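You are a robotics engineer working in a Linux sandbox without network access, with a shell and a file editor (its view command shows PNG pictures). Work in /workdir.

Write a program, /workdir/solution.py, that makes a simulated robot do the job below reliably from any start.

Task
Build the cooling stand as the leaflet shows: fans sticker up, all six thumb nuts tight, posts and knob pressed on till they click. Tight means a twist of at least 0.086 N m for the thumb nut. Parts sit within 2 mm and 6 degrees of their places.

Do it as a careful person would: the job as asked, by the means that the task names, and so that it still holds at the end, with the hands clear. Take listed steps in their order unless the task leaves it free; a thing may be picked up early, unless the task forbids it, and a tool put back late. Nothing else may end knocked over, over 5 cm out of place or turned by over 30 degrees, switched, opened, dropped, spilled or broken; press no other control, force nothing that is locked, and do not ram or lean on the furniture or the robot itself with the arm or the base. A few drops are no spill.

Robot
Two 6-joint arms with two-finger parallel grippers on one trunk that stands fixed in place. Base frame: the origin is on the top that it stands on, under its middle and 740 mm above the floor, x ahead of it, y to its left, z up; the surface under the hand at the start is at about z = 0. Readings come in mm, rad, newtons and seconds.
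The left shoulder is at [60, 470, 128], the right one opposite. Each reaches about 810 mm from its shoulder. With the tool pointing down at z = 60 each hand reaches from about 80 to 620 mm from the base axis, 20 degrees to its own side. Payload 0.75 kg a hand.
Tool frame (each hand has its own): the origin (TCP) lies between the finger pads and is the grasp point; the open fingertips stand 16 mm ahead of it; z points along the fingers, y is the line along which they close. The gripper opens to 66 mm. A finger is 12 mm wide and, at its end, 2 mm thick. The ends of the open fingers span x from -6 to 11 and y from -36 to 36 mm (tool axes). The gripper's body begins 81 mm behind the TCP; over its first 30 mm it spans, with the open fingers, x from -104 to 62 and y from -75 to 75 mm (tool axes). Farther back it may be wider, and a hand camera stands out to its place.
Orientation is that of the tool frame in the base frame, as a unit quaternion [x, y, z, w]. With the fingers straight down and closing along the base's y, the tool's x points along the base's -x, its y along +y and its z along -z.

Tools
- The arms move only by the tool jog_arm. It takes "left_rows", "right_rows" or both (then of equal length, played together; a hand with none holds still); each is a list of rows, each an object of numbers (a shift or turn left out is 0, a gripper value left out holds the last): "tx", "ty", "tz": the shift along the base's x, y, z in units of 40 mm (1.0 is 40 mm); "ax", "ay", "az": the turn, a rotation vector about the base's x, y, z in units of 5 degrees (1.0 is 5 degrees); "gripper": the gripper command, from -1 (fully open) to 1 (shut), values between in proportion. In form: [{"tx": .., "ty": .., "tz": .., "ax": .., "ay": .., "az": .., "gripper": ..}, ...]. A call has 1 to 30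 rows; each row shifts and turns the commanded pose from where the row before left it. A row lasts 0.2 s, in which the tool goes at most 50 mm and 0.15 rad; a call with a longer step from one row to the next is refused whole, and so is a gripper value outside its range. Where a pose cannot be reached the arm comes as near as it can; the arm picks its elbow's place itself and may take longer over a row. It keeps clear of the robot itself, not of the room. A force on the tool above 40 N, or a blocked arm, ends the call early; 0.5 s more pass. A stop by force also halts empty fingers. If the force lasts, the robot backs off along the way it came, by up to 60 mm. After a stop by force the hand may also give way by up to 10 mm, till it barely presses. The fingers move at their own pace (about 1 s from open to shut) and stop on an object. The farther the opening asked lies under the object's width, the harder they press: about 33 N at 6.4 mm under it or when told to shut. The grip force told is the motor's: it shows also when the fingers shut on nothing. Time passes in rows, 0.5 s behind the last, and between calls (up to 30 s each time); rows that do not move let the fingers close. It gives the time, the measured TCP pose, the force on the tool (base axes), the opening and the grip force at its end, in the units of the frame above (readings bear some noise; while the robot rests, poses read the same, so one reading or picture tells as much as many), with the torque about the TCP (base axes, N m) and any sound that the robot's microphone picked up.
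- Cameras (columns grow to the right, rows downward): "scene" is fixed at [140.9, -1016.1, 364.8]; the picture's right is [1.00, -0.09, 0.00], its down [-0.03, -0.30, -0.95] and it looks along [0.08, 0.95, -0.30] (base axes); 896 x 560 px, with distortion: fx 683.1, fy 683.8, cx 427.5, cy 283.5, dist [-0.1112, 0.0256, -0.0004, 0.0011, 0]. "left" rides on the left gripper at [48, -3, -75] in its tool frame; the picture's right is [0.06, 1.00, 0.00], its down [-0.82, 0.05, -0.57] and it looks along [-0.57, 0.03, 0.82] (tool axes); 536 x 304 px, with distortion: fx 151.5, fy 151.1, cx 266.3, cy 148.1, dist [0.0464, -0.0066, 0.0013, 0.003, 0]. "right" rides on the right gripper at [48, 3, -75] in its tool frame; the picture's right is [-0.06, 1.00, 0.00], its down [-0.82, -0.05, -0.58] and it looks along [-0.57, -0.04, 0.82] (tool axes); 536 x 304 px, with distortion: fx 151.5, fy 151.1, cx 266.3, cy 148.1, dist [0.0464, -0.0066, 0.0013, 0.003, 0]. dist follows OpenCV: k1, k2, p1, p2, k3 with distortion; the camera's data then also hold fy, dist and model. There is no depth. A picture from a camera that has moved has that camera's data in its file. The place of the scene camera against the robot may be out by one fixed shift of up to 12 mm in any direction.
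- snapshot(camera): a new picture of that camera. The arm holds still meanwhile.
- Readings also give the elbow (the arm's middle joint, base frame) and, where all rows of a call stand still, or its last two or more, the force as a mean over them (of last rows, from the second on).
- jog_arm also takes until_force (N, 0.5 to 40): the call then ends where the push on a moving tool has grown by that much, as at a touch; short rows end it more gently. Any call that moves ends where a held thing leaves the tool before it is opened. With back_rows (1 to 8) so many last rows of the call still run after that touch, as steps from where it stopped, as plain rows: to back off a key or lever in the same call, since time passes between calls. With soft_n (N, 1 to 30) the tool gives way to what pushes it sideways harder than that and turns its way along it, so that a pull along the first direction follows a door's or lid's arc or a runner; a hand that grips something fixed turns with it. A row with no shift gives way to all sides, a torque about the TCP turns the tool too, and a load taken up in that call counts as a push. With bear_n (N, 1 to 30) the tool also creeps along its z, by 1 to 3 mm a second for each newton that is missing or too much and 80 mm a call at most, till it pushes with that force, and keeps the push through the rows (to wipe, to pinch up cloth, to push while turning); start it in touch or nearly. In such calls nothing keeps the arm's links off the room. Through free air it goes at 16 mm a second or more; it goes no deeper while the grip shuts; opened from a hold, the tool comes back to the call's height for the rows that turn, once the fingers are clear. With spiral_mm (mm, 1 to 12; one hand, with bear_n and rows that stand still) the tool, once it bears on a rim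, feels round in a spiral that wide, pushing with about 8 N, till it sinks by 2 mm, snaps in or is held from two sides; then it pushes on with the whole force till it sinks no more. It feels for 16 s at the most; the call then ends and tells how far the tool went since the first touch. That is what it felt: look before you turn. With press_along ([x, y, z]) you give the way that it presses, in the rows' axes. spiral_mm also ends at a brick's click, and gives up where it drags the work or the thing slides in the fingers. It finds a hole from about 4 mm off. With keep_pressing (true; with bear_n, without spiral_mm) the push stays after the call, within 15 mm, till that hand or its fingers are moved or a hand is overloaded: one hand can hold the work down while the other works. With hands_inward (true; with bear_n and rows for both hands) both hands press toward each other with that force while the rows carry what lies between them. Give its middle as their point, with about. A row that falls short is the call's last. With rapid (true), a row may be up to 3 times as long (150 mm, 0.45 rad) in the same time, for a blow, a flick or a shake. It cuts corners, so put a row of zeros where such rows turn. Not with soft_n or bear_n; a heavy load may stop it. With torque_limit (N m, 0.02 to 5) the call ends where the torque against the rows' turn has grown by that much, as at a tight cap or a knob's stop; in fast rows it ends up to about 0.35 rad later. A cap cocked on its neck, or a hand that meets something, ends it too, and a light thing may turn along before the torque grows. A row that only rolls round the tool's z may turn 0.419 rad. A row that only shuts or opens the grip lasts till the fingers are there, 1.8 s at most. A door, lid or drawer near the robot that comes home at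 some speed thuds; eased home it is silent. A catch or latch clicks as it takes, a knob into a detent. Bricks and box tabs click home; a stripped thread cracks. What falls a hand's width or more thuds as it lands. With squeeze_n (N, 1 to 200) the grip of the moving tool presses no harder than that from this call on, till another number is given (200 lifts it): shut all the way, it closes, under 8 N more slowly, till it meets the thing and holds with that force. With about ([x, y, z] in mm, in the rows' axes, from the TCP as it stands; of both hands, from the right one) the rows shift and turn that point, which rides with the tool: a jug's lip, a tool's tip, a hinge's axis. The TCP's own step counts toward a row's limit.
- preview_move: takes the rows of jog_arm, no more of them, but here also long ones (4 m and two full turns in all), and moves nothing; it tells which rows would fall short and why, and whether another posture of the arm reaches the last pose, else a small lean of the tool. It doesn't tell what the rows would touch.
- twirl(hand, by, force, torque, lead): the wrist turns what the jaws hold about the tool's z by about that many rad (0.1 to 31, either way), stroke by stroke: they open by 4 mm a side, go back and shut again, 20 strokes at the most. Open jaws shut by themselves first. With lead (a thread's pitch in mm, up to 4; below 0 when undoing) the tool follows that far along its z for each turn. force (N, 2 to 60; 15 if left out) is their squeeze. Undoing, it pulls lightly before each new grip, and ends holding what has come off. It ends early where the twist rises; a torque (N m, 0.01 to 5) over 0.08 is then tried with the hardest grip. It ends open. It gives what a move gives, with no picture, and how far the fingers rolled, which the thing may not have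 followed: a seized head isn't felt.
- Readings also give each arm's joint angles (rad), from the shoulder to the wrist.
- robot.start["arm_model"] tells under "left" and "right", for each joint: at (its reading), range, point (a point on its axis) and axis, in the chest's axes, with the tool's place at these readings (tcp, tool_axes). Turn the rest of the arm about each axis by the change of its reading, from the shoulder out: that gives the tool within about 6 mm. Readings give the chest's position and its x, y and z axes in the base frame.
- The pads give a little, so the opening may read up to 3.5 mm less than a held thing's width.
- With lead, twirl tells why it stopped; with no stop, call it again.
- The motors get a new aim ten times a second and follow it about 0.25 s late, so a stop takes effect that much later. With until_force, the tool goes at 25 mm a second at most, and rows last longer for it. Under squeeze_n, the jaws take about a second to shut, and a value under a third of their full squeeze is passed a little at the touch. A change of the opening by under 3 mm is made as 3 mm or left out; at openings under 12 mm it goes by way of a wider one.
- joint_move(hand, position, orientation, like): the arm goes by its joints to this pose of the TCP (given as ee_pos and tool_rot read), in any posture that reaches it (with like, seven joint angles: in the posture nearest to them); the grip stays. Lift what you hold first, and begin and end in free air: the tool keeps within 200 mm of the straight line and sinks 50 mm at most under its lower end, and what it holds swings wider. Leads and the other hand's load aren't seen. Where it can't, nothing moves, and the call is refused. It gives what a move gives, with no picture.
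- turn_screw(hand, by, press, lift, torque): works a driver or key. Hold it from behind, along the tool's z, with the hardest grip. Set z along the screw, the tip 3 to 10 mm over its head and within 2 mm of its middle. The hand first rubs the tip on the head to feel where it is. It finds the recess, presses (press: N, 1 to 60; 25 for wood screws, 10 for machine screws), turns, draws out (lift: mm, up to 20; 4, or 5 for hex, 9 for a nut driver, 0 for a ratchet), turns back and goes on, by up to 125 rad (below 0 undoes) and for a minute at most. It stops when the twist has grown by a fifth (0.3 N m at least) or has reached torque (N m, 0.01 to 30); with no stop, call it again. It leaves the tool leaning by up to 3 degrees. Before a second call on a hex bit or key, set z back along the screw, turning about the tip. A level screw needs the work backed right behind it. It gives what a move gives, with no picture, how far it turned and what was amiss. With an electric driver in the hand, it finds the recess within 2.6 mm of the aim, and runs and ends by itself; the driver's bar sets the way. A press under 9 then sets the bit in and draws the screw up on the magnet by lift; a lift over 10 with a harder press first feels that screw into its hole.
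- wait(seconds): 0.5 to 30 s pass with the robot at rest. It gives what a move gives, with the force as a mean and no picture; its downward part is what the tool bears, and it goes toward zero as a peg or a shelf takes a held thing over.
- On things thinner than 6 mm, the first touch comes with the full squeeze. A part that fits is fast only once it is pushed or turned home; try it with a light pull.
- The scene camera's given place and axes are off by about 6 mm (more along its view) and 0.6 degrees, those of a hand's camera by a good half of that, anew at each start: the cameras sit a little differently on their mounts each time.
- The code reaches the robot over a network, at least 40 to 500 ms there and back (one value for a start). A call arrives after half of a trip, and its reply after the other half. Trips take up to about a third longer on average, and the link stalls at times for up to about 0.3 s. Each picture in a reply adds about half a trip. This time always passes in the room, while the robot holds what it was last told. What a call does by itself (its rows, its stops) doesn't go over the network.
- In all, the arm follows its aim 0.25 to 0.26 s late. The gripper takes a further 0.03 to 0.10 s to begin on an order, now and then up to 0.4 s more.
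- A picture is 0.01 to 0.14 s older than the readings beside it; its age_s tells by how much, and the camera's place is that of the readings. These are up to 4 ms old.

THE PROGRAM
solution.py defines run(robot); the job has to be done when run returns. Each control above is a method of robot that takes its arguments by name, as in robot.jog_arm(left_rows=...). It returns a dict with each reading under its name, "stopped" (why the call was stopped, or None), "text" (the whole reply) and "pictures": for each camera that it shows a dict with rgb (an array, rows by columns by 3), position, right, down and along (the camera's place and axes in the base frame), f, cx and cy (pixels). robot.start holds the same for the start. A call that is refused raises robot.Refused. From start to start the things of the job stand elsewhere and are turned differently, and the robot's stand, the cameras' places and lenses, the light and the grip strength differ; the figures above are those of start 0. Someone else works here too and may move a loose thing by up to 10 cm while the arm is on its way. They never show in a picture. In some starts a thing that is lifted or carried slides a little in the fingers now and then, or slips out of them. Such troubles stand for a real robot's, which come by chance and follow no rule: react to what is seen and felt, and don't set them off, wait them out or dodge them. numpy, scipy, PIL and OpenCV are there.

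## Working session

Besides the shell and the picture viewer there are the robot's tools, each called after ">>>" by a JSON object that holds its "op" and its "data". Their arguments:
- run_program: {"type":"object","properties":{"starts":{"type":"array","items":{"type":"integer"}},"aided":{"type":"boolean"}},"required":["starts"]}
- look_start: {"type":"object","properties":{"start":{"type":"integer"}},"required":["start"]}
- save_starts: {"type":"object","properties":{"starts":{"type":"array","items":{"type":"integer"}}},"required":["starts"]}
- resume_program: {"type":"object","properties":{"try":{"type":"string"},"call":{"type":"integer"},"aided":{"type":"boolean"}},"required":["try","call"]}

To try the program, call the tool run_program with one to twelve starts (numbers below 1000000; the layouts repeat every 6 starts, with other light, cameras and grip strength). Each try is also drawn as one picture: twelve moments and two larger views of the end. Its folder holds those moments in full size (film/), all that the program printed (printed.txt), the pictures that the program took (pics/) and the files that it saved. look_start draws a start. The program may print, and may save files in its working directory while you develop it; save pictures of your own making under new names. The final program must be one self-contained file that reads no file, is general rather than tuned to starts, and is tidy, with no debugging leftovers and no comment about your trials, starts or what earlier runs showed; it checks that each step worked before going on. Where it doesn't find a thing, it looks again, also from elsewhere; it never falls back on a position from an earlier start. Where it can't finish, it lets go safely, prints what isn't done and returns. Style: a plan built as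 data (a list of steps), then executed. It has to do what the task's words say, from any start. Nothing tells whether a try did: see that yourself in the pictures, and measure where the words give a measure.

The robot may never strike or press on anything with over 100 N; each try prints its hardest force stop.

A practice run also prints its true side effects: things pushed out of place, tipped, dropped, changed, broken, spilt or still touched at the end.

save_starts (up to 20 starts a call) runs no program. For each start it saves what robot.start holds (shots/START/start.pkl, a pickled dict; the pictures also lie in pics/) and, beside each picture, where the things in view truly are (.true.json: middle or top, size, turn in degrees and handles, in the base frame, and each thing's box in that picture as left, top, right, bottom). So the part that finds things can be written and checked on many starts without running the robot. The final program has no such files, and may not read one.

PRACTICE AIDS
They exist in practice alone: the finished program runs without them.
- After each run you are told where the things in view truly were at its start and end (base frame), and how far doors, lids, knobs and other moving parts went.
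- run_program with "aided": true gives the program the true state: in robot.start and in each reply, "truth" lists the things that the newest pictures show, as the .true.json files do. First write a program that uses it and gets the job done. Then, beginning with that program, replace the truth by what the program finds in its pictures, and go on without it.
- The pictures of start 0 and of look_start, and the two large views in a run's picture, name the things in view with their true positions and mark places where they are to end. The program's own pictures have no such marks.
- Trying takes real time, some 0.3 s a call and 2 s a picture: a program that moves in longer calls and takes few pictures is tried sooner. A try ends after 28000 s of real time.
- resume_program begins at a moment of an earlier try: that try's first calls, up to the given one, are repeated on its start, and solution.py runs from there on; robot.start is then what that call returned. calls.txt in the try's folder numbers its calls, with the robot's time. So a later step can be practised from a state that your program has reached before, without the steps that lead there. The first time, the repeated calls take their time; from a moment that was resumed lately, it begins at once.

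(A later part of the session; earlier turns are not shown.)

```bash
cd /workdir/dev; cat src/60_builder.py
```

```text
# ---------------------------------------------------------------------------- the plan

@dataclass(frozen=True, eq=False)
class Step:
    name: str
    kind: Kind
    seat: np.ndarray  # where the middle of the part's top face ends, in the base's frame
    pin: float  # the height of the stud or peg that it goes over
    play: float  # how far it slides down that pin
    actions: tuple  # the builder's methods that put it on, fasten it and check it


def make_plan():
    plan, top = [], 0.0
    for kind in (FILTER, FAN, GUARD):
        plan += [Step(f"{kind.name} {number}", kind, station + (top + kind.height) * UP, STUD_HEIGHT,
                      STUD_HEIGHT - top, ("put_on", "check")) for number, station in enumerate(STATIONS, 1)]
        top += kind.height
    for kind, places, floor, pin, play, fasten in ((NUT, STUDS, top, STUD_HEIGHT, 4, "screw_down"),
                                                   (POST, PEGS, 0, PEG_HEIGHT, 8.5, "press_home"),
                                                   (KNOB, [SHAFT], 0, PEG_HEIGHT, 8.5, "press_home")):
        plan += [Step(f"{kind.name} {number}", kind, place + (floor + kind.height) * UP, pin, play,
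                      ("put_on", fasten, "check")) for number, place in enumerate(places, 1)]
    return plan


# Views of the base: the point on it (x, y), the camera's distance, its yaw, pitch and roll in degrees.
CALIBRATION_VIEWS = [
    (0, 10, 250, 0, -8, 0), (0, 10, 230, 35, 0, 8), (40, 10, 200, 60, -10, -10), (-60, 10, 190, 20, 18, 0),
    (-70, 10, 190, -25, 0, 18), (0, 10, 200, -55, -5, 0), (70, 10, 190, -25, 15, -15),
    (80, 10, 180, 15, -22, -5), (0, 10, 175, 0, 5, 22), (-20, 10, 175, 10, -25, 0),
    (0, 10, 175, 0, 20, -15), (0, 10, 260, 10, 10, 0)]
# The points of the table from which it is searched for parts.
SURVEY_POINTS = [(260, -480), (410, -480), (420, -350), (300, -380), (190, -330), (150, -200), (410, -210),
                 (410, -80), (280, -60), (150, -70), (210, 70), (370, 60)]
PAD_MIDDLE = 1.5  # along the tool's x
NUT_TWIST = 0.13  # N m, well over the least that counts as tight
WIND = 2.7  # the wrist turns a nut from this far one way to this far the other way


def viewing(target, distance, yaw, pitch=0.0, roll=0.0):
    """The tool pose whose camera has the target in the part of its picture clear of the fingers."""
    pose = pointing_down((0, 0, 0), yaw, pitch, roll)
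    return frame(target - apply(pose, (48 - 0.26 * distance, 0, -75 + 0.966 * distance)), pose[:3, :3])


def holding(kind, top, yaw, pitch=0.0):
    """The tool pose that has a part between its fingertips; top is the middle of its top face."""
    axes = pointing_down((0, 0, 0), yaw, pitch)[:3, :3]
    depth = kind.grip_depth - 5 * abs(np.sin(pitch))
    pads = top - 0.6 * depth * UP
    return frame(pads - axes @ (PAD_MIDDLE, 0, TIP - 0.4 * depth), axes)


class PinSearch:
    """Where a pin may lie against the place where it was seen, given where it was not felt."""

    def __init__(self):
        span = np.arange(-4, 4.1, 0.25)
        self.places = plane_grid(span, span, 0)
        distance = norm(self.places, axis=-1)
        self.belief = np.exp(-0.5 * (distance / 0.6) ** 2) + 0.08 * np.exp(-0.5 * (distance / 1.6) ** 2)

    def best(self):
        return self.places.reshape(-1, 3)[cv2.GaussianBlur(self.belief, (0, 0), 2.4).argmax()]

    def missed(self, offset):
        self.belief *= 1 - 0.85 * np.exp(-(norm(self.places[..., :2] - offset[:2], axis=-1) / 0.9) ** 4)


# ---------------------------------------------------------------------------- the builder

class Builder:
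    def __init__(self, robot):
        self.left, self.right = Arm(robot, "left"), Arm(robot, "right")
        self.bench = Bench([self.left.shoulder, self.right.shoulder])
        self.middle = 0.0  # where the right fingers meet, along the tool's y
        self.surveys = 0
        self.fumbled = None  # the held part, if it has once failed to go on

    # ------------------------------------------------------------ looking

    def park(self, arm):
        arm.travel(pointing_down((330, 0.88 * arm.shoulder[1], 270)), 150)

    def look_at(self, arm, target, distance, yaw, pitch=0.0, roll=0.0):
        """A picture of a point, from as nearly that way as the arm can reach; None if it cannot."""
        view = viewing(target, distance, yaw, pitch, roll)
        back = frame(target, rotation(heading(arm.bearing(target) - np.pi / 2) * 5 * DEG)) @ frame(-target)
        for _ in range(10):
            if (arm.solve(view) is not None and self.bench.clearance(apply(view, hand_points(FULL_OPENING))) > 12
                    and arm.allowed(arm.route(view, 120)[1:])):
                arm.travel(view, 120, None if arm.held else FULL_OPENING)
                return arm.look()
            view = back @ view
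        return None

    def find_base(self):
        arm = self.right
        for place in ((260, -220), (260, -350), (260, -100)):
            arm.travel(viewing(np.r_[place, PLATE_Z], 300, 0, -8 * DEG), 150)
            picture = arm.look()
            fit = search_base(picture, EVERY_WAY)
            if fit.support > 0.7:
                arm.calibration.add(arm.q, picture, fit)
                self.bench.base = arm.calibration.update(level(*fit.pose[:2, 3], PLATE_Z, yaw_of(fit.pose)),
                                                         (100, 100, 1))
                return
        raise Failed("the base is not in sight")

    def calibrate(self, arm):
        bench, calibration, whites = self.bench, arm.calibration, []
        base_spread = (100, 100, 1) if arm is self.right else (0.1, 0.1, 0.0005)
        for x, y, distance, yaw, pitch, roll in CALIBRATION_VIEWS:
            target = apply(bench.base, (x, y, 0))
            target -= max(norm((target - arm.shoulder)[:2]) - 620, 0) * heading(arm.bearing(target))
            facing = yaw_of(bench.base) + np.pi / 2 if arm is self.right else arm.bearing(target)
            picture = self.look_at(arm, target, distance, facing + yaw * DEG, pitch * DEG, roll * DEG)
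            if picture is None:
                continue
            bench.hide_built(picture)
            fit = fit_edges(picture, picture.gray, base_edges, bench.base, [15, 15, 15, 0.08, 0.08, 0.08],
                            (7, 5, 3, 2, 1.5))
            if fit.support < 0.7:
                fit = search_base(picture, EVERY_WAY)
            if fit.support > 0.7:
                calibration.add(arm.q, picture, fit)
                bench.base = calibration.update(bench.base, base_spread)
                pixels = picture.project(apply(fit.pose, plane_grid(np.arange(-40, 41, 20), [-25], 0)))
                whites += list(sample(picture.rgb, pixels)[0][picture.shows(pixels)])
        if len(calibration.views) < 7:
            raise Failed(f"the {arm.side} camera does not see the base well enough")
        arm.white = arm.white * np.median(whites / np.mean(whites, 1)[:, None], 0)

    def survey(self):
        """Looks the table over for loose parts, each time from other places."""
        arm = self.right
        turn, distance = ((0, 240), (35, 215), (-35, 270))[self.surveys % 3]
        self.surveys += 1
        for place in SURVEY_POINTS:
            picture = self.look_at(arm, np.r_[place, 0.0], distance, arm.bearing(place) + turn * DEG)
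            if picture is not None:
                self.bench.note(picture, KINDS, place, 220)

    def locate_base(self, picture):
        """The base's pose as this picture shows it; where little of it shows, mostly as last seen."""
        bench = self.bench
        bench.hide_built(picture)
        for spread in (3, 0.3):
            fit = fit_edges(picture, picture.gray, base_edges, bench.base,
                            (spread, spread, 0.5, 0.002, 0.002, spread / 150), (5, 3, 2, 1.5))
            if fit.matched > 18:
                break
        note('   base', round(fit.support, 2), round(fit.matched), show(fit.pose))
        if fit.support < 0.55:
            raise Failed("the base is not where it was")
        bench.base = level(*fit.pose[:2, 3], PLATE_Z, yaw_of(fit.pose))
        return fit.pose

    def find_base_again(self):
        bench, known = self.bench, self.bench.base
        for distance, turn in ((260, 0), (300, 40), (300, -40)):
            picture = self.look_at(self.right, known[:3, 3], distance, yaw_of(known) + np.pi / 2 + turn * DEG)
            if picture is None:
                continue
            fit = search_base(picture, yaw_of(known) + np.arange(-60, 61, 6) * DEG)
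            bench.base = level(*fit.pose[:2, 3], PLATE_Z, yaw_of(fit.pose))
            if fit.matched > 45:
                self.locate_base(picture)
                return
            bench.base = known
        raise Failed("the base is not in sight")

    # ------------------------------------------------------------ taking parts

    def grasps(self, arm, part):
        """The ways to take a part as (cost, yaw, pitch), the best first."""
        kind, bearing, ways = part.kind, arm.bearing(part.place), []
        turns = (0, 180) if kind is GUARD else range(0, 360, 90 if kind.square else 15)
        hand = hand_points(kind.opening)
        for turn, pitch in itertools.product(turns, (0, -8, 8, -15, 15, -22, 22)):
            yaw = (yaw_of(part.pose) if kind.square else bearing) + turn * DEG
            spin = abs(wrapped(yaw - bearing)) / DEG
            tool = holding(kind, part.pose[:3, 3], yaw, pitch * DEG)
            if spin < 155 and arm.solve(raised(tool, TRAVEL_Z + 40)) is not None and arm.solve(tool) is not None:
                room = self.bench.clearance(apply(tool, hand), part)
                ways.append((crowding(room) + 0.02 * spin + 0.3 * abs(pitch), yaw, pitch * DEG))
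        return sorted(ways)

    def choose_grasp(self, arm, part):
        for _, yaw, pitch in self.grasps(arm, part)[:25]:
            tool = holding(part.kind, part.pose[:3, 3], yaw, pitch)
            inward = frame(-6 * heading(arm.bearing(part.place)))
            if arm.allowed([inward @ pose for pose in arm.route(tool, part.kind.travel_height)[1:]]):
                return yaw, pitch
        raise Failed(f"no way to take the {part.kind.name}")

    def hover(self, arm, part, height, kinds):
        """Looks at a part from above the way to take it; returns it as seen now, and that way."""
        kind = part.kind
        yaw, pitch = self.choose_grasp(arm, part)
        goal = raised(holding(kind, part.pose[:3, 3], yaw, pitch), kind.grip_depth + height)
        near = norm((goal - arm.tool)[:2, 3]) < 30
        arm.travel(goal, 0 if near else kind.travel_height, kind.opening)
        self.bench.loose.remove(part)
        for seen in self.bench.note(arm.look(), kinds, part.place, 140):
            if seen.kind is kind and norm(seen.place - part.place) < 15:
                turned = wrapped(yaw_of(seen.pose) - yaw, np.pi / 2) if kind.square else 0
                return seen, yaw + turned, pitch
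        raise Failed(f"the {kind.name} is not where it was")

    def pick(self, arm, part):
        kind = part.kind
        part, _, _ = self.hover(arm, part, TRAVEL_Z - part.pose[2, 3], KINDS)
        part, yaw, pitch = self.hover(arm, part, 25, [kind])
        top = part.pose[:3, 3]
        tool = holding(kind, top, yaw, pitch)
        arm.move(raised(tool, kind.grip_depth + 8))
        arm.settle(raised(tool, kind.grip_depth + 4), tolerance=0.8, tries=3)
        arm.move(tool, step=8, free=False)
        arm.settle(tool, tolerance=0.8)
        self.bench.loose.remove(part)
        if not kind.fills(arm.grip(0)):
            raise Failed(f"the fingers did not close on the {kind.name}")
        pose = inverse(arm.tool) @ level(*top, yaw_of(arm.tool) + np.pi)
        pose[1, 3] = self.middle if arm is self.right else 0
        arm.held = Sighting(kind, pose, 1, 0)
        arm.rise(25)

    def put_down(self, arm):
        """Sets the held part on a free spot of the table, where the right arm can take it well."""
        bench, kind = self.bench, arm.held.kind
        spots = []
        for x, y in itertools.product(np.arange(100, 420, 15.0), np.arange(-520, 120, 15.0)):
            reaches = [norm((x, y) - each.shoulder[:2]) for each in (arm, self.right)]
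            rim = np.array([x, y, 0]) + (kind.width / 2 + 12) * heading(np.arange(12) * np.pi / 6)
            spots.append((0.15 * sum(max(0, reach - 545, 220 - reach) for reach in reaches)
                          + 0.01 * norm((x, y) - arm.tool[:2, 3]) + max(0, 20 - bench.clearance(rim)), x, y))
        for _, x, y in sorted(spots)[:30]:
            pose = level(x, y, kind.height, arm.bearing((x, y)))
            tool = pose @ inverse(arm.held.pose)
            if arm.allowed(arm.route(tool, kind.travel_height)[1:]):
                arm.travel(raised(tool, 15), kind.travel_height)
                arm.settle(raised(tool, 6), tolerance=1, tries=2)
                arm.move(raised(tool, -1), step=4, free=False)
                self.release(arm)
                bench.loose.append(Sighting(kind, pose, 0.5, 300))
                return bench.loose[-1]
        raise Failed(f"no room to lay the {kind.name} down")

    def relay(self, part):
        """The left arm brings a part within reach of the right one."""
        self.park(self.right)
        if len(self.left.calibration.views) < 7:
            self.calibrate(self.left)
        self.pick(self.left, part)
        part = self.put_down(self.left)
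        self.park(self.left)
        return part

    def release(self, arm):
        kind, arm.held = arm.held.kind, None
        arm.grip(kind.opening)
        arm.rise(kind.grip_depth + 12)

    def fetch(self, kind):
        if not any(part.kind is kind for part in self.bench.loose):
            self.survey()
        choices = [(min([way[0] for way in self.grasps(self.right, part)[:1]] + [100]) - 10 * part.support, part)
                   for part in self.bench.loose if part.kind is kind]
        if not choices:
            raise Failed(f"no {kind.name} is in sight")
        part = min(choices, key=lambda choice: choice[0])[1]
        ways = self.grasps(self.right, part)
        if not ways or ways[0][2] > 10 * DEG and norm(part.place - self.right.shoulder[:2]) > 570:
            part = self.relay(part)
        self.pick(self.right, part)

    # ------------------------------------------------------------ putting parts on

    def best_turn(self, step, held):
        """The part's turn against the base that leaves the hand most room at its seat."""
        arm, bench, kind = self.right, self.bench, step.kind
        ahead = arm.bearing(bench.seat(step)[:3, 3]) - yaw_of(bench.base)

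        def cost(turn):
            tool = bench.base @ level(*step.seat, turn) @ inverse(held)
            room = bench.clearance(apply(raised(tool, 10 if kind.square else 0), hand_points(kind.opening)))
            return (crowding(room) * (not kind.square) + 0.05 * abs(wrapped(turn - ahead)) / DEG
                    + 100 * (arm.solve(raised(tool, 60)) is None))

        return min(np.arange(0, 360, 90 if kind.square else 10) * DEG, key=cost)

    def measure_held(self, picture):
        """Finds how the part sits in the right fingers."""
        arm = self.right
        held, pose = arm.held, arm.tool @ arm.held.pose
        if held.kind.square:
            fit = fit_part(picture, held.kind, pose, (3, 1, 2, 0.01, 0.1, 0.02), (7, 5, 3, 2, 1.5))
        else:
            fit = fit_outline(picture, held.kind, pose, (3, 0.3, 0.05, 0.003, 0.05 if held.kind is POST else 0.003))
        note('   held', arm.robot.n, round(fit.support, 2), round(fit.matched), show(inverse(pose) @ fit.pose),
             (inverse(arm.tool) @ fit.pose)[:3, 3])
        if fit.support < 0.3:
            raise Failed(f"the {held.kind.name} is not seen in the fingers")
        held.pose = inverse(arm.tool) @ fit.pose
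        if held.kind.square:
            self.middle = held.pose[1, 3]

    def line_up(self, step):
        """Brings the held part over its pin; returns the tool's pose at which the two touch."""
        arm, bench, kind = self.right, self.bench, step.kind
        touching = level(*step.seat[:2], step.pin + kind.height, self.best_turn(step, arm.held.pose))
        if not kind.square:
            backdrop = np.array([np.clip(step.seat[0], -100, 100), -30, 44 + kind.height])
            showing = frame(backdrop - 22 * touching[:3, 0], touching[:3, :3])
            arm.travel(bench.base @ showing @ inverse(arm.held.pose), kind.travel_height)
            self.measure_held(arm.look())
        arm.travel(raised(bench.base @ touching @ inverse(arm.held.pose), 10), kind.travel_height)
        picture = arm.look()
        if kind.square:
            self.measure_held(picture)
        picture.hide(kind.corners(arm.tool @ arm.held.pose))
        return self.locate_base(picture) @ touching @ inverse(arm.held.pose)

    def feel_in(self, step, touching):
        """Sets the part down lightly, where its pin most likely is, till it sinks over the pin."""
        arm, search = self.right, PinSearch()
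        underside = apply(arm.held.pose, -step.kind.height * UP)
        top, enough = touching[2, 3], min(0.6 * step.play, 4)
        for _ in range(12):
            goal = frame(search.best() + (top - touching[2, 3]) * UP) @ touching
            arm.settle(arm.calibration.tool(arm.swing(arm.solve(goal), 3)), underside)
            arm.follow([arm.swing(arm.q, top - depth - arm.tool[2, 3]) for depth in (0, 3)], free=False)
            height = np.inf
            while top - enough < arm.tool[2, 3] < height - 0.6:
                height = arm.tool[2, 3]
                arm.follow([arm.swing(arm.q, -3)], free=False)
            note('   tap', arm.robot.n, search.best()[:2], apply(arm.tool, underside) - apply(touching, underside))
            if arm.tool[2, 3] <= top - enough:
                return top
            search.missed(apply(arm.tool, underside) - apply(touching, underside))
            top = max(top, arm.tool[2, 3])
            arm.follow([arm.swing(arm.q, top + 3 - arm.tool[2, 3])], free=False)
        raise Failed(f"the {step.kind.name} does not go over its pin")

    def put_on(self, step):
        arm, kind = self.right, step.kind
        if step in self.bench.built:
            return
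        if arm.held is None:
            self.fetch(kind)
        touching = self.line_up(step)
        arm.sounds = ""
        top = self.feel_in(step, touching)
        bottom = top - step.play + max(kind.grip_depth - kind.height, 0)
        arm.press(frame(arm.tool[:3, 3], touching[:3, :3]), bottom, 8 if kind.square else 0)
        note('   short', arm.robot.n, arm.tool[2, 3] - bottom)
        self.bench.built.append(step)
        self.release(arm)

    def take_nut(self, step, offset, afresh):
        """Grips the nut on its stud with the wrist wound back, offset along the pads."""
        arm = self.right

        def wound():
            top = self.bench.seat(step)[:3, 3]
            return holding(NUT, top, arm.bearing(top) + WIND) @ frame((PAD_MIDDLE - offset, 0, 0))

        if afresh or arm.adrift:
            arm.travel(raised(wound(), 22), wound()[2, 3] + 22, NUT.width + 10)
            self.locate_base(arm.look())
            arm.move(raised(wound(), 4), step=8)
        else:
            arm.roll(-WIND - arm.q[5])
        arm.settle(wound(), tolerance=0.8, tries=3)
        if not NUT.fills(arm.grip(0)):
            raise Failed("the fingers did not close on the nut")
        arm.follow([arm.swing(arm.q, -1.5)], free=False)

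    def screw_down(self, step):
        """Turns the nut down in long strokes, and once it bears, slowly till it is tight."""
        arm, bears, tight = self.right, False, NUT_TWIST
        for stroke in range(20):
            self.take_nut(step, 2.0 if bears else 0.5, stroke % 4 == 0)
            start, before = arm.q[5], apply(inverse(arm.tool), self.bench.seat(step)[:3, 3])
            if bears:
                stopped = arm.roll(0.6, 0.05, torque_limit=tight)
            else:
                stopped = arm.roll(WIND - arm.q[5], 0.2, torque_limit=0.045)
            note('   stroke', arm.robot.n, bears, round(arm.q[5] - start, 2), before, apply(inverse(arm.tool), self.bench.seat(step)[:3, 3]), arm.opening, stopped, arm.sounds)
            arm.grip(NUT.width + 10)
            if bears and "torque" in str(stopped):
                arm.rise(20)
                return
            tight = max(tight - 0.015 * bears, 0.1)
            bears = bool(stopped) and not bears
        raise Failed("the nut does not come tight")

    def press_home(self, step):
        """Presses on the part's top with the shut fingertips till it snaps home."""
        arm = self.right
        if "snap" in arm.sounds:
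            return
        top = self.bench.seat(step)[:3, 3]
        tool = pointing_down(top, arm.bearing(top)) @ frame((-2.5, 0, -TIP))
        arm.travel(raised(tool, 12), tool[2, 3] + 12, 0)
        arm.grip(0)
        arm.settle(raised(tool, 5), tolerance=0.8)
        arm.press(tool, tool[2, 3] - 4, 32)
        note('   pressed', arm.robot.n, arm.tool[:3, 3] - tool[:3, 3], arm.sounds)
        arm.rise(15)
        if "snap" not in arm.sounds:
            raise Failed(f"the {step.kind.name} did not click")

    def check(self, step):
        """Makes sure in a picture that the part sits at its place."""
        arm, bench, kind = self.right, self.bench, step.kind
        top = bench.seat(step)[:3, 3]
        picture = self.look_at(arm, top, 140, arm.bearing(top))
        clear = picture.clear.copy()
        seat = self.locate_base(picture) @ frame(step.seat)
        picture.clear = clear
        fit = fit_part(picture, kind, seat, (0.4, 0.4, 3, 0.03, 0.03, 0.02), (4, 3, 2, 1.5))
        note('   check', arm.robot.n, round(fit.support, 2), round(fit.matched), show(inverse(seat) @ fit.pose))

    def recover(self):
        """After a failure: notes what has left the fingers, and lifts the hands clear."""
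        for arm in (self.left, self.right):
            if arm.held and not arm.held.kind.fills(arm.opening):
                arm.held = None
            if arm.tool[2, 3] < TRAVEL_Z + TIP:
                if not arm.held:
                    arm.grip(min(arm.opening + 12, FULL_OPENING))
                arm.rise(TRAVEL_Z + TIP + 10 - arm.tool[2, 3])
        if self.left.held:
            self.put_down(self.left)
        if self.left.tool[1, 3] < 300:
            self.park(self.left)
        self.find_base_again()
        if self.right.held is self.fumbled and self.right.held and self.right.held.kind is not GUARD:
            self.put_down(self.right)
        self.fumbled = self.right.held
```

```bash
cd /workdir/dev; cat src/10_geometry.py src/20_picture.py src/30_base.py
```

```text
"""Builds the cooling stand: filters, fans, guards, thumb nuts, posts and the knob.

Each arm first calibrates itself on the stand's base, seen by its hand camera.  Every part is
then found and measured on the table, measured again in the fingers, brought over its stud or
peg as seen in one picture with the base, and checked once it is on.
Lengths are in mm and angles in rad.  The world frame is level, with the table at z = 0.
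"""
import itertools
from dataclasses import dataclass

import cv2
import numpy as np
from scipy.spatial.transform import Rotation

# ---------------------------------------------------------------------------- geometry

UP = np.array([0.0, 0.0, 1.0])
DEG = np.pi / 180
norm = np.linalg.norm


def rotation(vector):
    return cv2.Rodrigues(np.asarray(vector, float))[0]


def rotation_vector(matrix):
    return Rotation.from_matrix(matrix).as_rotvec()


def frame(position=(0, 0, 0), axes=None):
    pose = np.eye(4)
    pose[:3, 3] = position
    if axes is not None:
        pose[:3, :3] = axes
    return pose


def level(x, y, z, yaw=0.0):
    return frame((x, y, z), rotation(UP * yaw))


def yaw_of(pose):
    return np.arctan2(pose[1, 0], pose[0, 0])


def inverse(pose):
    return frame(-pose[:3, :3].T @ pose[:3, 3], pose[:3, :3].T)


def apply(pose, points):
    return np.asarray(points, float) @ pose[:3, :3].T + pose[:3, 3]


def twist(vector):
    return frame(vector[:3], rotation(vector[3:]))


def untwist(pose):
    return np.r_[pose[:3, 3], rotation_vector(pose[:3, :3])]


def raised(pose, height):
    return frame(UP * height) @ pose


def pointing_down(position, yaw=0.0, pitch=0.0, roll=0.0):
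    """A tool pose whose camera faces along yaw; pitch swings the fingers that way."""
    axes = rotation(UP * yaw) @ rotation((0, -pitch, 0)) @ rotation((roll, 0, 0))
    return frame(position, axes @ np.diag([-1.0, 1.0, -1.0]))


def wrapped(angle, period=2 * np.pi):
    return (angle + period / 2) % period - period / 2


def heading(angle):
    return np.stack([np.cos(angle), np.sin(angle), np.zeros_like(angle)], -1)


class Failed(Exception):
    """An action did not work; the step may be tried again."""


# ---------------------------------------------------------------------------- pictures

# Corners of the finger and of its carriage on the +y side of the shut gripper (tool frame).
FINGER = [(8, 0, 16), (-3, 0, 16), (8, 3, 16), (-20, 0, -62), (17, 0, -58), (13, 19, -22),
          (17, 42, -50), (-8, 42, -50)]
CARRIAGE = [(13, 19, -22), (15, 55, -30), (19, 80, -44), (10, 120, -62), (-8, 0, -62)]


class Picture:
    """A hand camera's picture, with the camera's pose in the world and what hides its view."""

    def __init__(self, data, pose, white=(1, 1, 1)):
        self.rgb = np.asarray(data["rgb"], np.float32) / np.float32(white)
        self.gray = self.rgb.mean(2)
        self.focal = np.array([data["f"], data.get("fy", data["f"])])
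        self.centre = np.array([data["cx"], data["cy"]])
        self.distortion = np.array(data.get("dist", np.zeros(5)), float)
        self.pose = pose
        self.clear = np.ones(self.gray.shape, np.uint8)

    def project(self, points):
        local = apply(inverse(self.pose), points)
        depth = np.maximum(local[..., 2], 1e-3)
        x, y = local[..., 0] / depth, local[..., 1] / depth
        k1, k2, p1, p2, k3 = self.distortion
        r2 = np.minimum(x * x + y * y, 5.5)
        gain = 1 + r2 * (k1 + r2 * (k2 + r2 * k3))
        bent = np.stack([x * gain + 2 * p1 * x * y + p2 * (r2 + 2 * x * x),
                         y * gain + 2 * p2 * x * y + p1 * (r2 + 2 * y * y)], -1)
        return np.clip(bent * self.focal + self.centre, -1e4, 1e4)

    def hide(self, corners, margin=3):
        """Marks the view of the convex body with these corners as blocked."""
        if apply(inverse(self.pose), corners)[:, 2].min() < 0:
            return
        hull = cv2.convexHull(np.round(self.project(corners)).astype(np.int32))
        cv2.fillConvexPoly(self.clear, hull, 0)
        cv2.polylines(self.clear, [hull], True, 0, 2 * margin + 1)

    def hide_fingers(self, tool, opening, margin):
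        for side, body in itertools.product((-1, 1), (FINGER, CARRIAGE)):
            self.hide(apply(tool, (np.array(body) + (0, opening / 2, 0)) * (1, side, 1)), margin)
        self.clear[-45:] = 0

    def shows(self, pixels):
        pixels = pixels.astype(np.float32).reshape(-1, 1, 2) if pixels.ndim < 3 else pixels
        inside = np.zeros_like(self.clear)
        inside[3:-3, 3:-3] = self.clear[3:-3, 3:-3]
        return np.squeeze(sample(inside, pixels, cv2.INTER_NEAREST)) > 0

    def top_view(self, image, grid):
        """The image at a grid of world points, and where the picture shows them."""
        pixels = self.project(grid)
        return sample(image, pixels, cv2.INTER_LINEAR), self.shows(pixels)


def sample(image, pixels, how=cv2.INTER_CUBIC):
    return cv2.remap(image, pixels.astype(np.float32), None, how)


def plane_grid(xs, ys, z):
    x, y = np.meshgrid(xs, ys)
    return np.stack([x, y, np.full(x.shape, float(z))], -1)


# An edge model has one row a point: place (3), tangent (3), the way to the darker side (3), weight.

def edges(points, darker, tangents=None, weight=1.0):
    darker = np.broadcast_to(darker, np.shape(points))
    tangents = np.cross(UP, darker) if tangents is None else np.broadcast_to(tangents, darker.shape)
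    return np.c_[points, tangents, darker, np.broadcast_to(weight, len(darker))]


def circle_edges(centre, radius, count, darker_outside, weight=1.0):
    out = heading((np.arange(count) + 0.5) * 2 * np.pi / count)
    return edges(centre + radius * out, out if darker_outside else -out, weight=weight)


def rounded_outline(half_x, half_y, radius, step):
    """Points and outward normals of a rectangle with round corners."""
    points, normals = [], []
    for quarter, (ahead, aside) in enumerate([(half_x, half_y), (half_y, half_x)] * 2):
        count = int(2 * (aside - radius) / step)
        along = ((np.arange(count) + 0.5) / count * 2 - 1) * (aside - radius)
        arc = heading(np.array([1, 3, 5]) * np.pi / 12)
        turn = rotation(UP * quarter * np.pi / 2).T
        points += [np.c_[np.full(count, ahead), along, np.zeros(count)] @ turn,
                   ((ahead - radius, aside - radius, 0) + radius * arc) @ turn]
        normals += [np.tile(turn[0], (count, 1)), arc @ turn]
    return np.vstack(points), np.vstack(normals)


def find_edges(image, pixels, normals, reach):
    """Along each normal, the offset and the strength of the best step from bright to dark."""
    steps = np.arange(-reach - 1, reach + 1.01, 0.25)
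    line = pixels[:, None] + steps[None, :, None] * normals[:, None]
    across = (normals[:, ::-1] * (-1, 1))[:, None]
    profile = sum(sample(image, line + k * across) for k in (-0.7, 0, 0.7)) / 3
    smooth = (profile[:, :-2] + profile[:, 1:-1] + profile[:, 2:]) / 3
    drop, steps = smooth[:, :-4] - smooth[:, 4:], steps[4:-4]
    before, middle, after = drop[:, :-2], drop[:, 1:-1], drop[:, 2:]
    score = np.where((middle >= before) & (middle > after), middle, 0)
    score *= np.exp(-0.5 * (steps / reach) ** 2)
    best = np.arange(len(pixels)), score.argmax(1)
    bend = np.minimum(before[best] - 2 * middle[best] + after[best], -1e-6)
    offset = steps[best[1]] + 0.125 * np.clip((before[best] - after[best]) / bend, -1, 1)
    return offset, np.where(score[best] > 0, middle[best], 0)


@dataclass
class Fit:
    pose: np.ndarray
    information: np.ndarray
    support: float
    matched: float


def fit_edges(picture, image, model, pose, spread, reaches, contrast=6.0):
    """Moves a model from pose till its edges lie on the image's.

    model gives the edges for a camera place in its own frame; spread is how far the pose may be
    out, along and about its own axes; reaches are the search widths in pixels, coarse to fine.
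    """
    start, prior = pose, np.diag(np.asarray(spread, float) ** -2)
    for reach in reaches:
        rows = model(apply(inverse(pose), picture.pose[:3, 3]))
        points = rows[:, :3]
        pixels = picture.project(apply(pose, points))
        along, darker = (picture.project(apply(pose, points + 0.1 * rows[:, k:k + 3])) - pixels
                         for k in (3, 6))
        normals = along[:, ::-1] * (1, -1) / (norm(along, axis=1)[:, None] + 1e-9)
        normals *= np.sign((normals * darker).sum(1))[:, None]
        offset, strength = find_edges(image, pixels, normals, reach)
        seen = picture.shows(pixels) * rows[:, 9]
        found = seen * (strength > contrast)
        targets = pixels + offset[:, None] * normals

        def misses(trial):
            return ((targets - picture.project(apply(trial, points))) * normals).sum(1)

        width = max(0.35, reach / 3)
        for _ in range(4):
            miss = misses(pose)
            slopes = np.stack([(miss - misses(pose @ twist(e))) / 1e-4 for e in np.eye(6) * 1e-4], 1)
            weights = found / (1 + (miss / width) ** 2) ** 2 / width ** 2
            information = slopes.T @ (slopes * weights[:, None])
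            pull = slopes.T @ (weights * miss) - prior @ untwist(inverse(start) @ pose)
            pose = pose @ twist(np.linalg.solve(information + prior, pull))
    matched = (found * (np.abs(misses(pose)) < 0.7)).sum()
    return Fit(pose, information, matched / max(seen.sum(), 1), matched)


def correlation(view, shown, template, weights):
    """The weighted correlation of a template with the shown part of a view, at every place."""
    shown = shown.astype(np.float32)

    def total(image, kernel):
        return cv2.filter2D(image, -1, kernel.astype(np.float32), borderType=cv2.BORDER_CONSTANT)

    view = (view - view.mean()) * shown
    cover = total(shown, weights) + 1e-3
    mean_view, mean_template = total(view, weights) / cover, total(shown, weights * template) / cover
    joint = total(view, weights * template) / cover - mean_view * mean_template
    view_spread = total(view * view, weights) / cover - mean_view ** 2
    template_spread = total(shown, weights * template ** 2) / cover - mean_template ** 2
    score = joint / np.sqrt(np.maximum(view_spread, 25) * np.maximum(template_spread, 0.02))
    return score * np.sqrt(np.clip(cover / weights.sum(), 0, 1))


# ---------------------------------------------------------------------------- the stand's base

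# The base's frame lies in the middle of its top plate, x along it, y towards the fan stations.
PLATE_Z = 28.0
PLATE_HALF = (145.0, 70.0)
STATIONS = [np.array([x, 15.0, 0.0]) for x in (-75, 0, 75)]
VENT_RADIUS = 23.0
STUD_HEIGHT = 34.0
STUDS = [station + (side * 20, side * 20, 0) for station in STATIONS for side in (-1, 1)]
PEGS = [np.array([x, y, 0.0]) for y in (52, -52) for x in (-127, 127)]
SHAFT = np.array([0.0, -50.0, 0.0])
PEG_HEIGHT = 10.0
EVERY_WAY = np.arange(0, 360, 6) * DEG
PLATE_OUTLINE = rounded_outline(*PLATE_HALF, 10, 6)
VENT_EDGES = [circle_edges(station, VENT_RADIUS, 36, False) for station in STATIONS]


def base_edges(camera):
    """The vents, and the plate's rounded rim where the camera's sight lines graze it."""
    points, out = PLATE_OUTLINE
    fillet = 1.5
    axis = points - (fillet + 0.25) * out - fillet * UP
    beyond = ((axis - camera) * out).sum(1)
    grazed = (camera[2] * out + beyond[:, None] * UP) / np.hypot(beyond, camera[2])[:, None]
    rim = np.where(beyond[:, None] > 0, grazed, (out + UP) / np.sqrt(2))
    return np.vstack([edges(axis + fillet * rim, out, weight=np.where(beyond > 0, 1, 0.05))]
                     + VENT_EDGES)


def search_base(picture, yaws):
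    """The base's pose, from anywhere in the picture and near one of these yaws."""
    step = 4.0
    centre = picture.pose[:3, 3]
    span = np.arange(-400, 401, step)
    grid = plane_grid(centre[0] + span, centre[1] + span, PLATE_Z)
    view, shown = picture.top_view(cv2.GaussianBlur(picture.gray, (0, 0), 0.8), grid)
    patch = plane_grid(*[np.arange(-180, 181, step)] * 2, 0)
    guesses = []
    for yaw in yaws:
        local = patch @ rotation(UP * yaw)
        outside = (np.abs(local[..., :2]) - PLATE_HALF).max(-1)
        vent = np.min([norm(local - station, axis=-1) for station in STATIONS], 0) < VENT_RADIUS
        score = correlation(view, shown, (outside < 0) & ~vent, (outside < 16) * (1.0 + 2 * vent))
        best = np.unravel_index(score.argmax(), score.shape)
        guesses.append((score[best], level(*grid[best], yaw)))
    guesses.sort(key=lambda guess: -guess[0])
    fits = [fit_edges(picture, picture.gray, base_edges, pose, [30, 30, 30, 0.15, 0.15, 0.2],
                      (9, 7, 5, 4, 3, 2, 1.5)) for _, pose in guesses[:5]]
    return max(fits, key=lambda fit: fit.matched)
```

```bash
cd /workdir/dev; cat src/35_parts.py src/50_bench.py
```

```text
# ---------------------------------------------------------------------------- the parts

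# A part's frame lies in the middle of its top face.
WORK_AREA = ((50.0, 500.0), (-555.0, 175.0))
CORNER_HOLES = [np.array([x, y, 0.0]) for x in (-20, 20) for y in (-20, 20)]
HUES = {"orange": (12, 40, 0.40), "brass": (37, 66, 0.42), "red": (-18, 13, 0.38),
        "blue": (200, 242, 0.42), "green": (110, 162, 0.22)}  # from, to, least saturation
MAP_STEP = 1.5


def colour_layers(picture):
    """The gray image, then for each of HUES where the picture has that colour."""
    hue, saturation, _ = cv2.split(cv2.cvtColor(picture.rgb, cv2.COLOR_RGB2HSV))
    layers = {name: (((hue - low) % 360 < high - low) & (saturation > least)).astype(np.float32)
              for name, (low, high, least) in HUES.items()}
    return dict(layers, gray=picture.gray)


class TopView:
    """A picture's layers as seen from straight above, for things of a given height."""

    def __init__(self, picture, centre, reach):
        self.picture, self.layers = picture, colour_layers(picture)
        self.axes = [np.arange(max(low - 45, middle - reach - 45), min(high, middle + reach) + 45,
                               MAP_STEP) for middle, (low, high) in zip(centre, WORK_AREA)]
        self.pixels = {}

    def ring(self, layer, z, inner, outer, hidden=0.0):
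        """The layer's mean over a ring round every place; hidden where little of the ring shows."""
        if z not in self.pixels:
            pixels = self.picture.project(plane_grid(*self.axes, z))
            self.pixels[z] = pixels, self.picture.shows(pixels).astype(np.float32)
        pixels, shown = self.pixels[z]
        span = np.arange(-int(outer / MAP_STEP), int(outer / MAP_STEP) + 1) * MAP_STEP
        distance = np.hypot(*np.meshgrid(span, span))
        kernel = ((distance >= inner) & (distance <= outer)).astype(np.float32)
        total, cover = (cv2.filter2D(image, -1, kernel / kernel.sum())
                        for image in (sample(self.layers[layer], pixels, cv2.INTER_LINEAR) * shown, shown))
        return np.where(cover > 0.6, total / np.maximum(cover, 0.1), hidden)

    def peaks(self, score, count):
        tops = (score >= cv2.dilate(score, np.ones((13, 13)))) & (score > 0.35)
        rows, columns = np.nonzero(tops)
        places = []
        for k in np.argsort(-score[rows, columns]):
            place = np.array([self.axes[0][columns[k]], self.axes[1][rows[k]]])
            if all(norm(place - other) > 12 for other in places):
                places.append(place)
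        return places[:count]


def darker(inner, outer):
    return 1 - (inner + 3) / (outer + 3)


def filter_score(view):
    contrast = darker(view.ring("gray", 8, 0, 18, 255), view.ring("gray", 8, 22, 26))
    rim = view.ring("orange", 8, 22, 26) - view.ring("orange", 8, 0, 18)
    return np.minimum(1.3 * rim, 5 * contrast)


def fan_score(view):
    blades = view.ring("gray", 15, 12, 21, 255)
    around = np.minimum(view.ring("gray", 15, 0, 8), view.ring("gray", 15, 24, 29))
    return np.minimum(1.5 * darker(blades, around), 1.5 * view.ring("green", 15, 0, 8))


def guard_score(view):
    coloured = sum(view.ring(layer, 12, 0, 28) for layer in ("orange", "blue", "green"))
    contrast = darker(view.ring("gray", 12, 0, 26, 255), view.ring("gray", 12, 33, 42))
    return np.minimum(1.8 * contrast, 1.8 - 3 * coloured)


def nut_score(view):
    return view.ring("brass", 12, 0, 7) - 2 * view.ring("brass", 8, 13, 17)


def knob_score(view):
    return view.ring("red", 15, 0, 10) - 2 * view.ring("red", 10, 19, 23)


def post_score(view):
    side = (view.ring("blue", 3, 0, 6) + view.ring("blue", 20, 0, 6)) / 2
    cap = darker(view.ring("gray", 48, 0, 9, 255), view.ring("gray", 48, 13, 18))
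    return 0.5 * side + 0.9 * np.clip(cap, 0, 0.6) - 0.6 * view.ring("blue", 48, 0, 9)


def silhouette(points, out, height, camera):
    """A prism's outline: its upper edge where the camera is inside it, else its lower edge."""
    outside = ((camera - points) * out).sum(1) > 0
    return points - outside[:, None] * height * UP


HOLE_EDGES = [circle_edges(hole, 2.15, 10, False) for hole in CORNER_HOLES]
FILTER_EDGES = np.vstack([circle_edges(np.zeros(3), 21.9, 48, False)] + HOLE_EDGES)
FAN_EDGES = np.vstack([circle_edges(np.zeros(3), 23.0, 48, False)] + HOLE_EDGES)
NUT_EDGES = np.vstack([circle_edges(np.zeros(3), 7.25, 32, True), circle_edges(np.zeros(3), 1.85, 8, False, 2)])
SQUARE_OUTLINE = rounded_outline(25, 25, 4.5, 2.5)


def guard_edges(camera):
    points, out = SQUARE_OUTLINE
    return edges(silhouette(points, out, 3, camera), -out)


def cylinder_edges(radius, height, camera):
    out = heading((np.arange(64) + 0.5) * np.pi / 32)
    rows = [edges(silhouette(radius * out, out, height, camera), out)]
    distance = norm(camera[:2])
    if distance > 2 * radius:
        for side in (-1, 1):
            graze = heading(np.arctan2(camera[1], camera[0]) + side * np.arccos(radius / distance))
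            depths = np.arange(2, height - 1, 4.0)
            rows.append(edges(radius * graze - depths[:, None] * UP, graze, UP))
    return np.vstack(rows)


def mixed(*weights):
    return lambda picture: picture.rgb @ np.float32(weights)


def tint(*weights):
    """How strongly a colour shows, in light and in shade alike."""
    return lambda picture: 100 * (picture.rgb @ np.float32(weights)) / (picture.gray + 12)


@dataclass(frozen=True)
class Kind:
    name: str
    square: bool
    width: float
    height: float
    rests_at: float  # the height of its underside as it is laid out
    grip_depth: float  # how far the fingertips reach below its top
    image: callable  # makes of a picture the image in which its edges show best
    edges: callable
    score: callable

    @property
    def opening(self):
        return min(self.width + 16, FULL_OPENING)

    @property
    def travel_height(self):
        return TRAVEL_Z + TIP + max(self.height - self.grip_depth, 0)

    def fills(self, opening):
        return self.width - 4.5 < opening < self.width + 2

    def corners(self, pose):
        angles = np.arange(8) * np.pi / 4 + np.pi / 4
        rim = heading(angles[::2]) * np.sqrt(2) if self.square else heading(angles) * 1.08
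        return apply(pose, np.r_[rim * self.width / 2, rim * self.width / 2 - self.height * UP])


FILTER = Kind("dust filter", True, 50, 8, 0, 5.5, mixed(0.7, 0.3, 0), lambda _: FILTER_EDGES, filter_score)
FAN = Kind("fan", True, 50, 15, 0, 11, mixed(0.3, 0.5, 0.2), lambda _: FAN_EDGES, fan_score)
GUARD = Kind("finger guard", True, 50, 3, 9, 5.5, mixed(0.2, 0.7, 0.1), guard_edges, guard_score)
NUT = Kind("thumb nut", False, 14.5, 12, 0, 9, mixed(1, 0, -0.5), lambda _: NUT_EDGES, nut_score)
POST = Kind("post", False, 20, 48, 0, 20, mixed(-0.2, -0.8, 0),
            lambda camera: cylinder_edges(10, 48, camera), post_score)
KNOB = Kind("knob", False, 20, 16, 0, 12, tint(1, -1, 0),
            lambda camera: cylinder_edges(10, 16, camera), knob_score)
KINDS = (FILTER, FAN, GUARD, NUT, POST, KNOB)


@dataclass(eq=False)
class Sighting:
    kind: Kind
    pose: np.ndarray
    support: float
    distance: float

    @property
    def place(self):
        return self.pose[:2, 3]


def fit_part(picture, kind, pose, spread, reaches):
    spread = np.array(spread, float)
    if not kind.square:
        spread[5] = 1e-4
    return fit_edges(picture, kind.image(picture), kind.edges, pose, spread, reaches, 4.0)


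def fit_outline(picture, kind, pose, spread):
    """Fits a round part by its dark outline against the white plate."""
    return fit_edges(picture, -picture.rgb.min(2), lambda camera: cylinder_edges(kind.width / 2, kind.height, camera),
                     pose, (*spread, 1e-4), (5, 3, 2, 1.5), 8.0)


def match_square(picture, kind, place, z):
    """A square part's pose near place, by the best match of its pattern."""
    image = {FILTER: picture.rgb @ np.float32((1, 0, -1)), FAN: picture.gray,
             GUARD: -60 * np.log(picture.gray + 5)}[kind]
    span = np.arange(-48, 48.1, 1.0)
    grid = plane_grid(place[0] + span, place[1] + span, z)
    view, shown = picture.top_view(image, grid)
    patch = plane_grid(span[12:-12], span[12:-12], 0)
    radius, slots = norm(patch, axis=-1), 0
    if kind is GUARD:
        slots = 0.5 * correlation(4 * picture.top_view(-picture.rgb[..., 2], grid)[0], shown,
                                  np.cos((radius - 7.6) * 2 * np.pi / 4.15), (radius > 4) & (radius < 22))
    guesses = []
    for yaw in np.arange(0, 90, 6) * DEG:
        local = np.abs(patch @ rotation(UP * yaw))[..., :2]
        outside = local.max(-1) - 25
        pattern = outside < 0
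        weights = (outside < 4) * (radius > 17) * 1.0
        if kind is not GUARD:
            pattern &= (radius > 23) & (norm(local - 20, axis=-1) > 2.5)
            weights[outside > 0] *= 0.4
        score = (correlation(view, shown, pattern, weights) + slots)[36:-36, 36:-36]
        best = np.unravel_index(score.argmax(), score.shape)
        guesses.append((score[best], level(*grid[36:-36, 36:-36][best], yaw)))
    return max(guesses, key=lambda guess: guess[0])


def find_parts(picture, kinds, centre, reach):
    """The parts of these kinds that stand on the table within reach of centre."""
    view, found = TopView(picture, centre, reach), []
    if min(len(axis) for axis in view.axes) < 30:
        return found
    for kind in kinds:
        z = kind.rests_at + kind.height
        for place in view.peaks(kind.score(view).astype(np.float32), 8):
            distance = norm(np.r_[place, z] - picture.pose[:3, 3])
            if (norm(place - centre) > reach or distance > 1.8 * (picture.pose[2, 3] - z)
                    or any(not low < value < high for value, (low, high) in zip(place, WORK_AREA))):
                continue
            match, pose = match_square(picture, kind, place, z) if kind.square else (1, level(*place, z))
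            if match < (0.5 if kind is GUARD else 0.35):
                continue
            widths = np.array([2, 2, 0] if kind.square else [4, 2, 0]) * picture.focal[0] / distance
            fit = fit_part(picture, kind, pose, (3, 3, kind.width / 35, 0.01, 0.01, 0.1),
                           np.maximum(widths, 1.5))
            if fit.support < 0.6 or fit.matched < 20 or kind is GUARD and tinted(picture, fit.pose):
                continue
            pose = along_rails(picture, fit.pose) if kind is GUARD else fit.pose
            found.append(Sighting(kind, pose, fit.support * min(match, 1), distance))
    return found


def along_rails(picture, pose):
    """A guard's pose, with its x along the wooden rails that it lies on."""
    points = [(a * x, b * y, -3) for a in (-1, 1) for b in (-1, 1) for x in (28, 32, 36) for y in (9, 13)]

    def wood(trial):
        colours = sample(picture.rgb, picture.project(apply(trial, [points])))[0]
        return np.maximum(colours[:, 0] - colours[:, 2], 0).sum()

    return max((pose, pose @ level(0, 0, 0, np.pi / 2)), key=wood)


def tinted(picture, pose):
    """Whether the frame of a square part is of a strong colour."""
    points = [(a * x, b * y, 0) for a in (-1, 1) for b in (-1, 1) for x, y in ((22, 14), (14, 22))]
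    colour = np.median(sample(picture.rgb, picture.project(apply(pose, [points])))[0], 0)
    return np.ptp(colour) > 0.4 * colour.max()


# ---------------------------------------------------------------------------- the table

TRAVEL_Z = 95.0  # nothing on the table reaches this high
EASEL_FOOT = 470.0  # the leaflet leans back at 60 degrees from here or farther out

# Points on the outside of a finger (the +y one, shut) and of the gripper's body, in the tool frame.
FINGER_SKIN = np.array([(x, y, z) for z, y in ((16, 3), (6, 7), (-6, 12), (-22, 19), (-36, 31), (-50, 42))
                        for x in (-7, 2, 11)], float)
BODY_SKIN = np.array([(x, side * y, -81) for x, y in ((62, 0), (62, 25), (20, 75), (-20, 75), (-104, 22))
                      for side in (-1, 1)], float)


def hand_points(opening):
    finger = FINGER_SKIN + (0, opening / 2, 0)
    return np.vstack([finger, finger * (1, -1, 1), BODY_SKIN])


def gap_to(points, pose, half, square):
    """How far points are from an upright block or cylinder with its top face at pose."""
    local = apply(inverse(pose), points)
    aside = (np.abs(local[:, :2]) - half).max(1) if square else norm(local[:, :2], axis=1) - half
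    return np.maximum(aside, local[:, 2])


def crowding(room):
    return max(0, 12 - room) + 3 * max(0, 4 - room)


class Bench:
    """What is known of the table: the base, the parts that lie about and the steps that are built."""

    def __init__(self, shoulders):
        self.shoulders = shoulders
        self.base = None
        self.loose = []
        self.built = []

    def seat(self, step):
        return self.base @ frame(step.seat)

    def under_base(self, place):
        return gap_to(np.r_[place, 0][None], self.base, PLATE_HALF, True)[0] < 0

    def hide_built(self, picture):
        for step in self.built:
            picture.hide(step.kind.corners(self.seat(step)), 2)

    def note(self, picture, kinds, centre, reach):
        """Enters the loose parts that the picture shows, and returns them."""
        self.hide_built(picture)
        entered = []
        for part in find_parts(picture, kinds, centre, reach):
            rivals = [other for other in self.loose
                      if norm(other.place - part.place) < 0.42 * (other.kind.width + part.kind.width)]
            if not self.under_base(part.place) and all(
                    part.support / part.distance > other.support / other.distance for other in rivals):
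                self.loose = [other for other in self.loose if other not in rivals] + [part]
                entered.append(part)
        return [part for part in entered if part in self.loose]

    def clearance(self, points, ignored=None):
        """How near the points come to anything but the table and the ignored part."""
        bodies = [(self.base, PLATE_HALF, True), (frame((0, 0, 400)), 45, False)]
        for shoulder in self.shoulders:
            bodies += [(frame(shoulder * (1, 1, 0) + height * UP), radius, False)
                       for radius, height in ((100, 20), (62, 400))]
        bodies += [(self.base @ frame(stud + STUD_HEIGHT * UP), 2, False) for stud in STUDS]
        bodies += [(self.seat(step), step.kind.width / 2, step.kind.square) for step in self.built]
        bodies += [(part.pose, part.kind.width / 2, part.kind.square)
                   for part in self.loose if part is not ignored]
        easel = (EASEL_FOOT - points[:, 0]) * np.sin(60 * DEG) + points[:, 2] * np.cos(60 * DEG)
        return min(easel.min(), *(gap_to(points, *body).min() for body in bodies))
```

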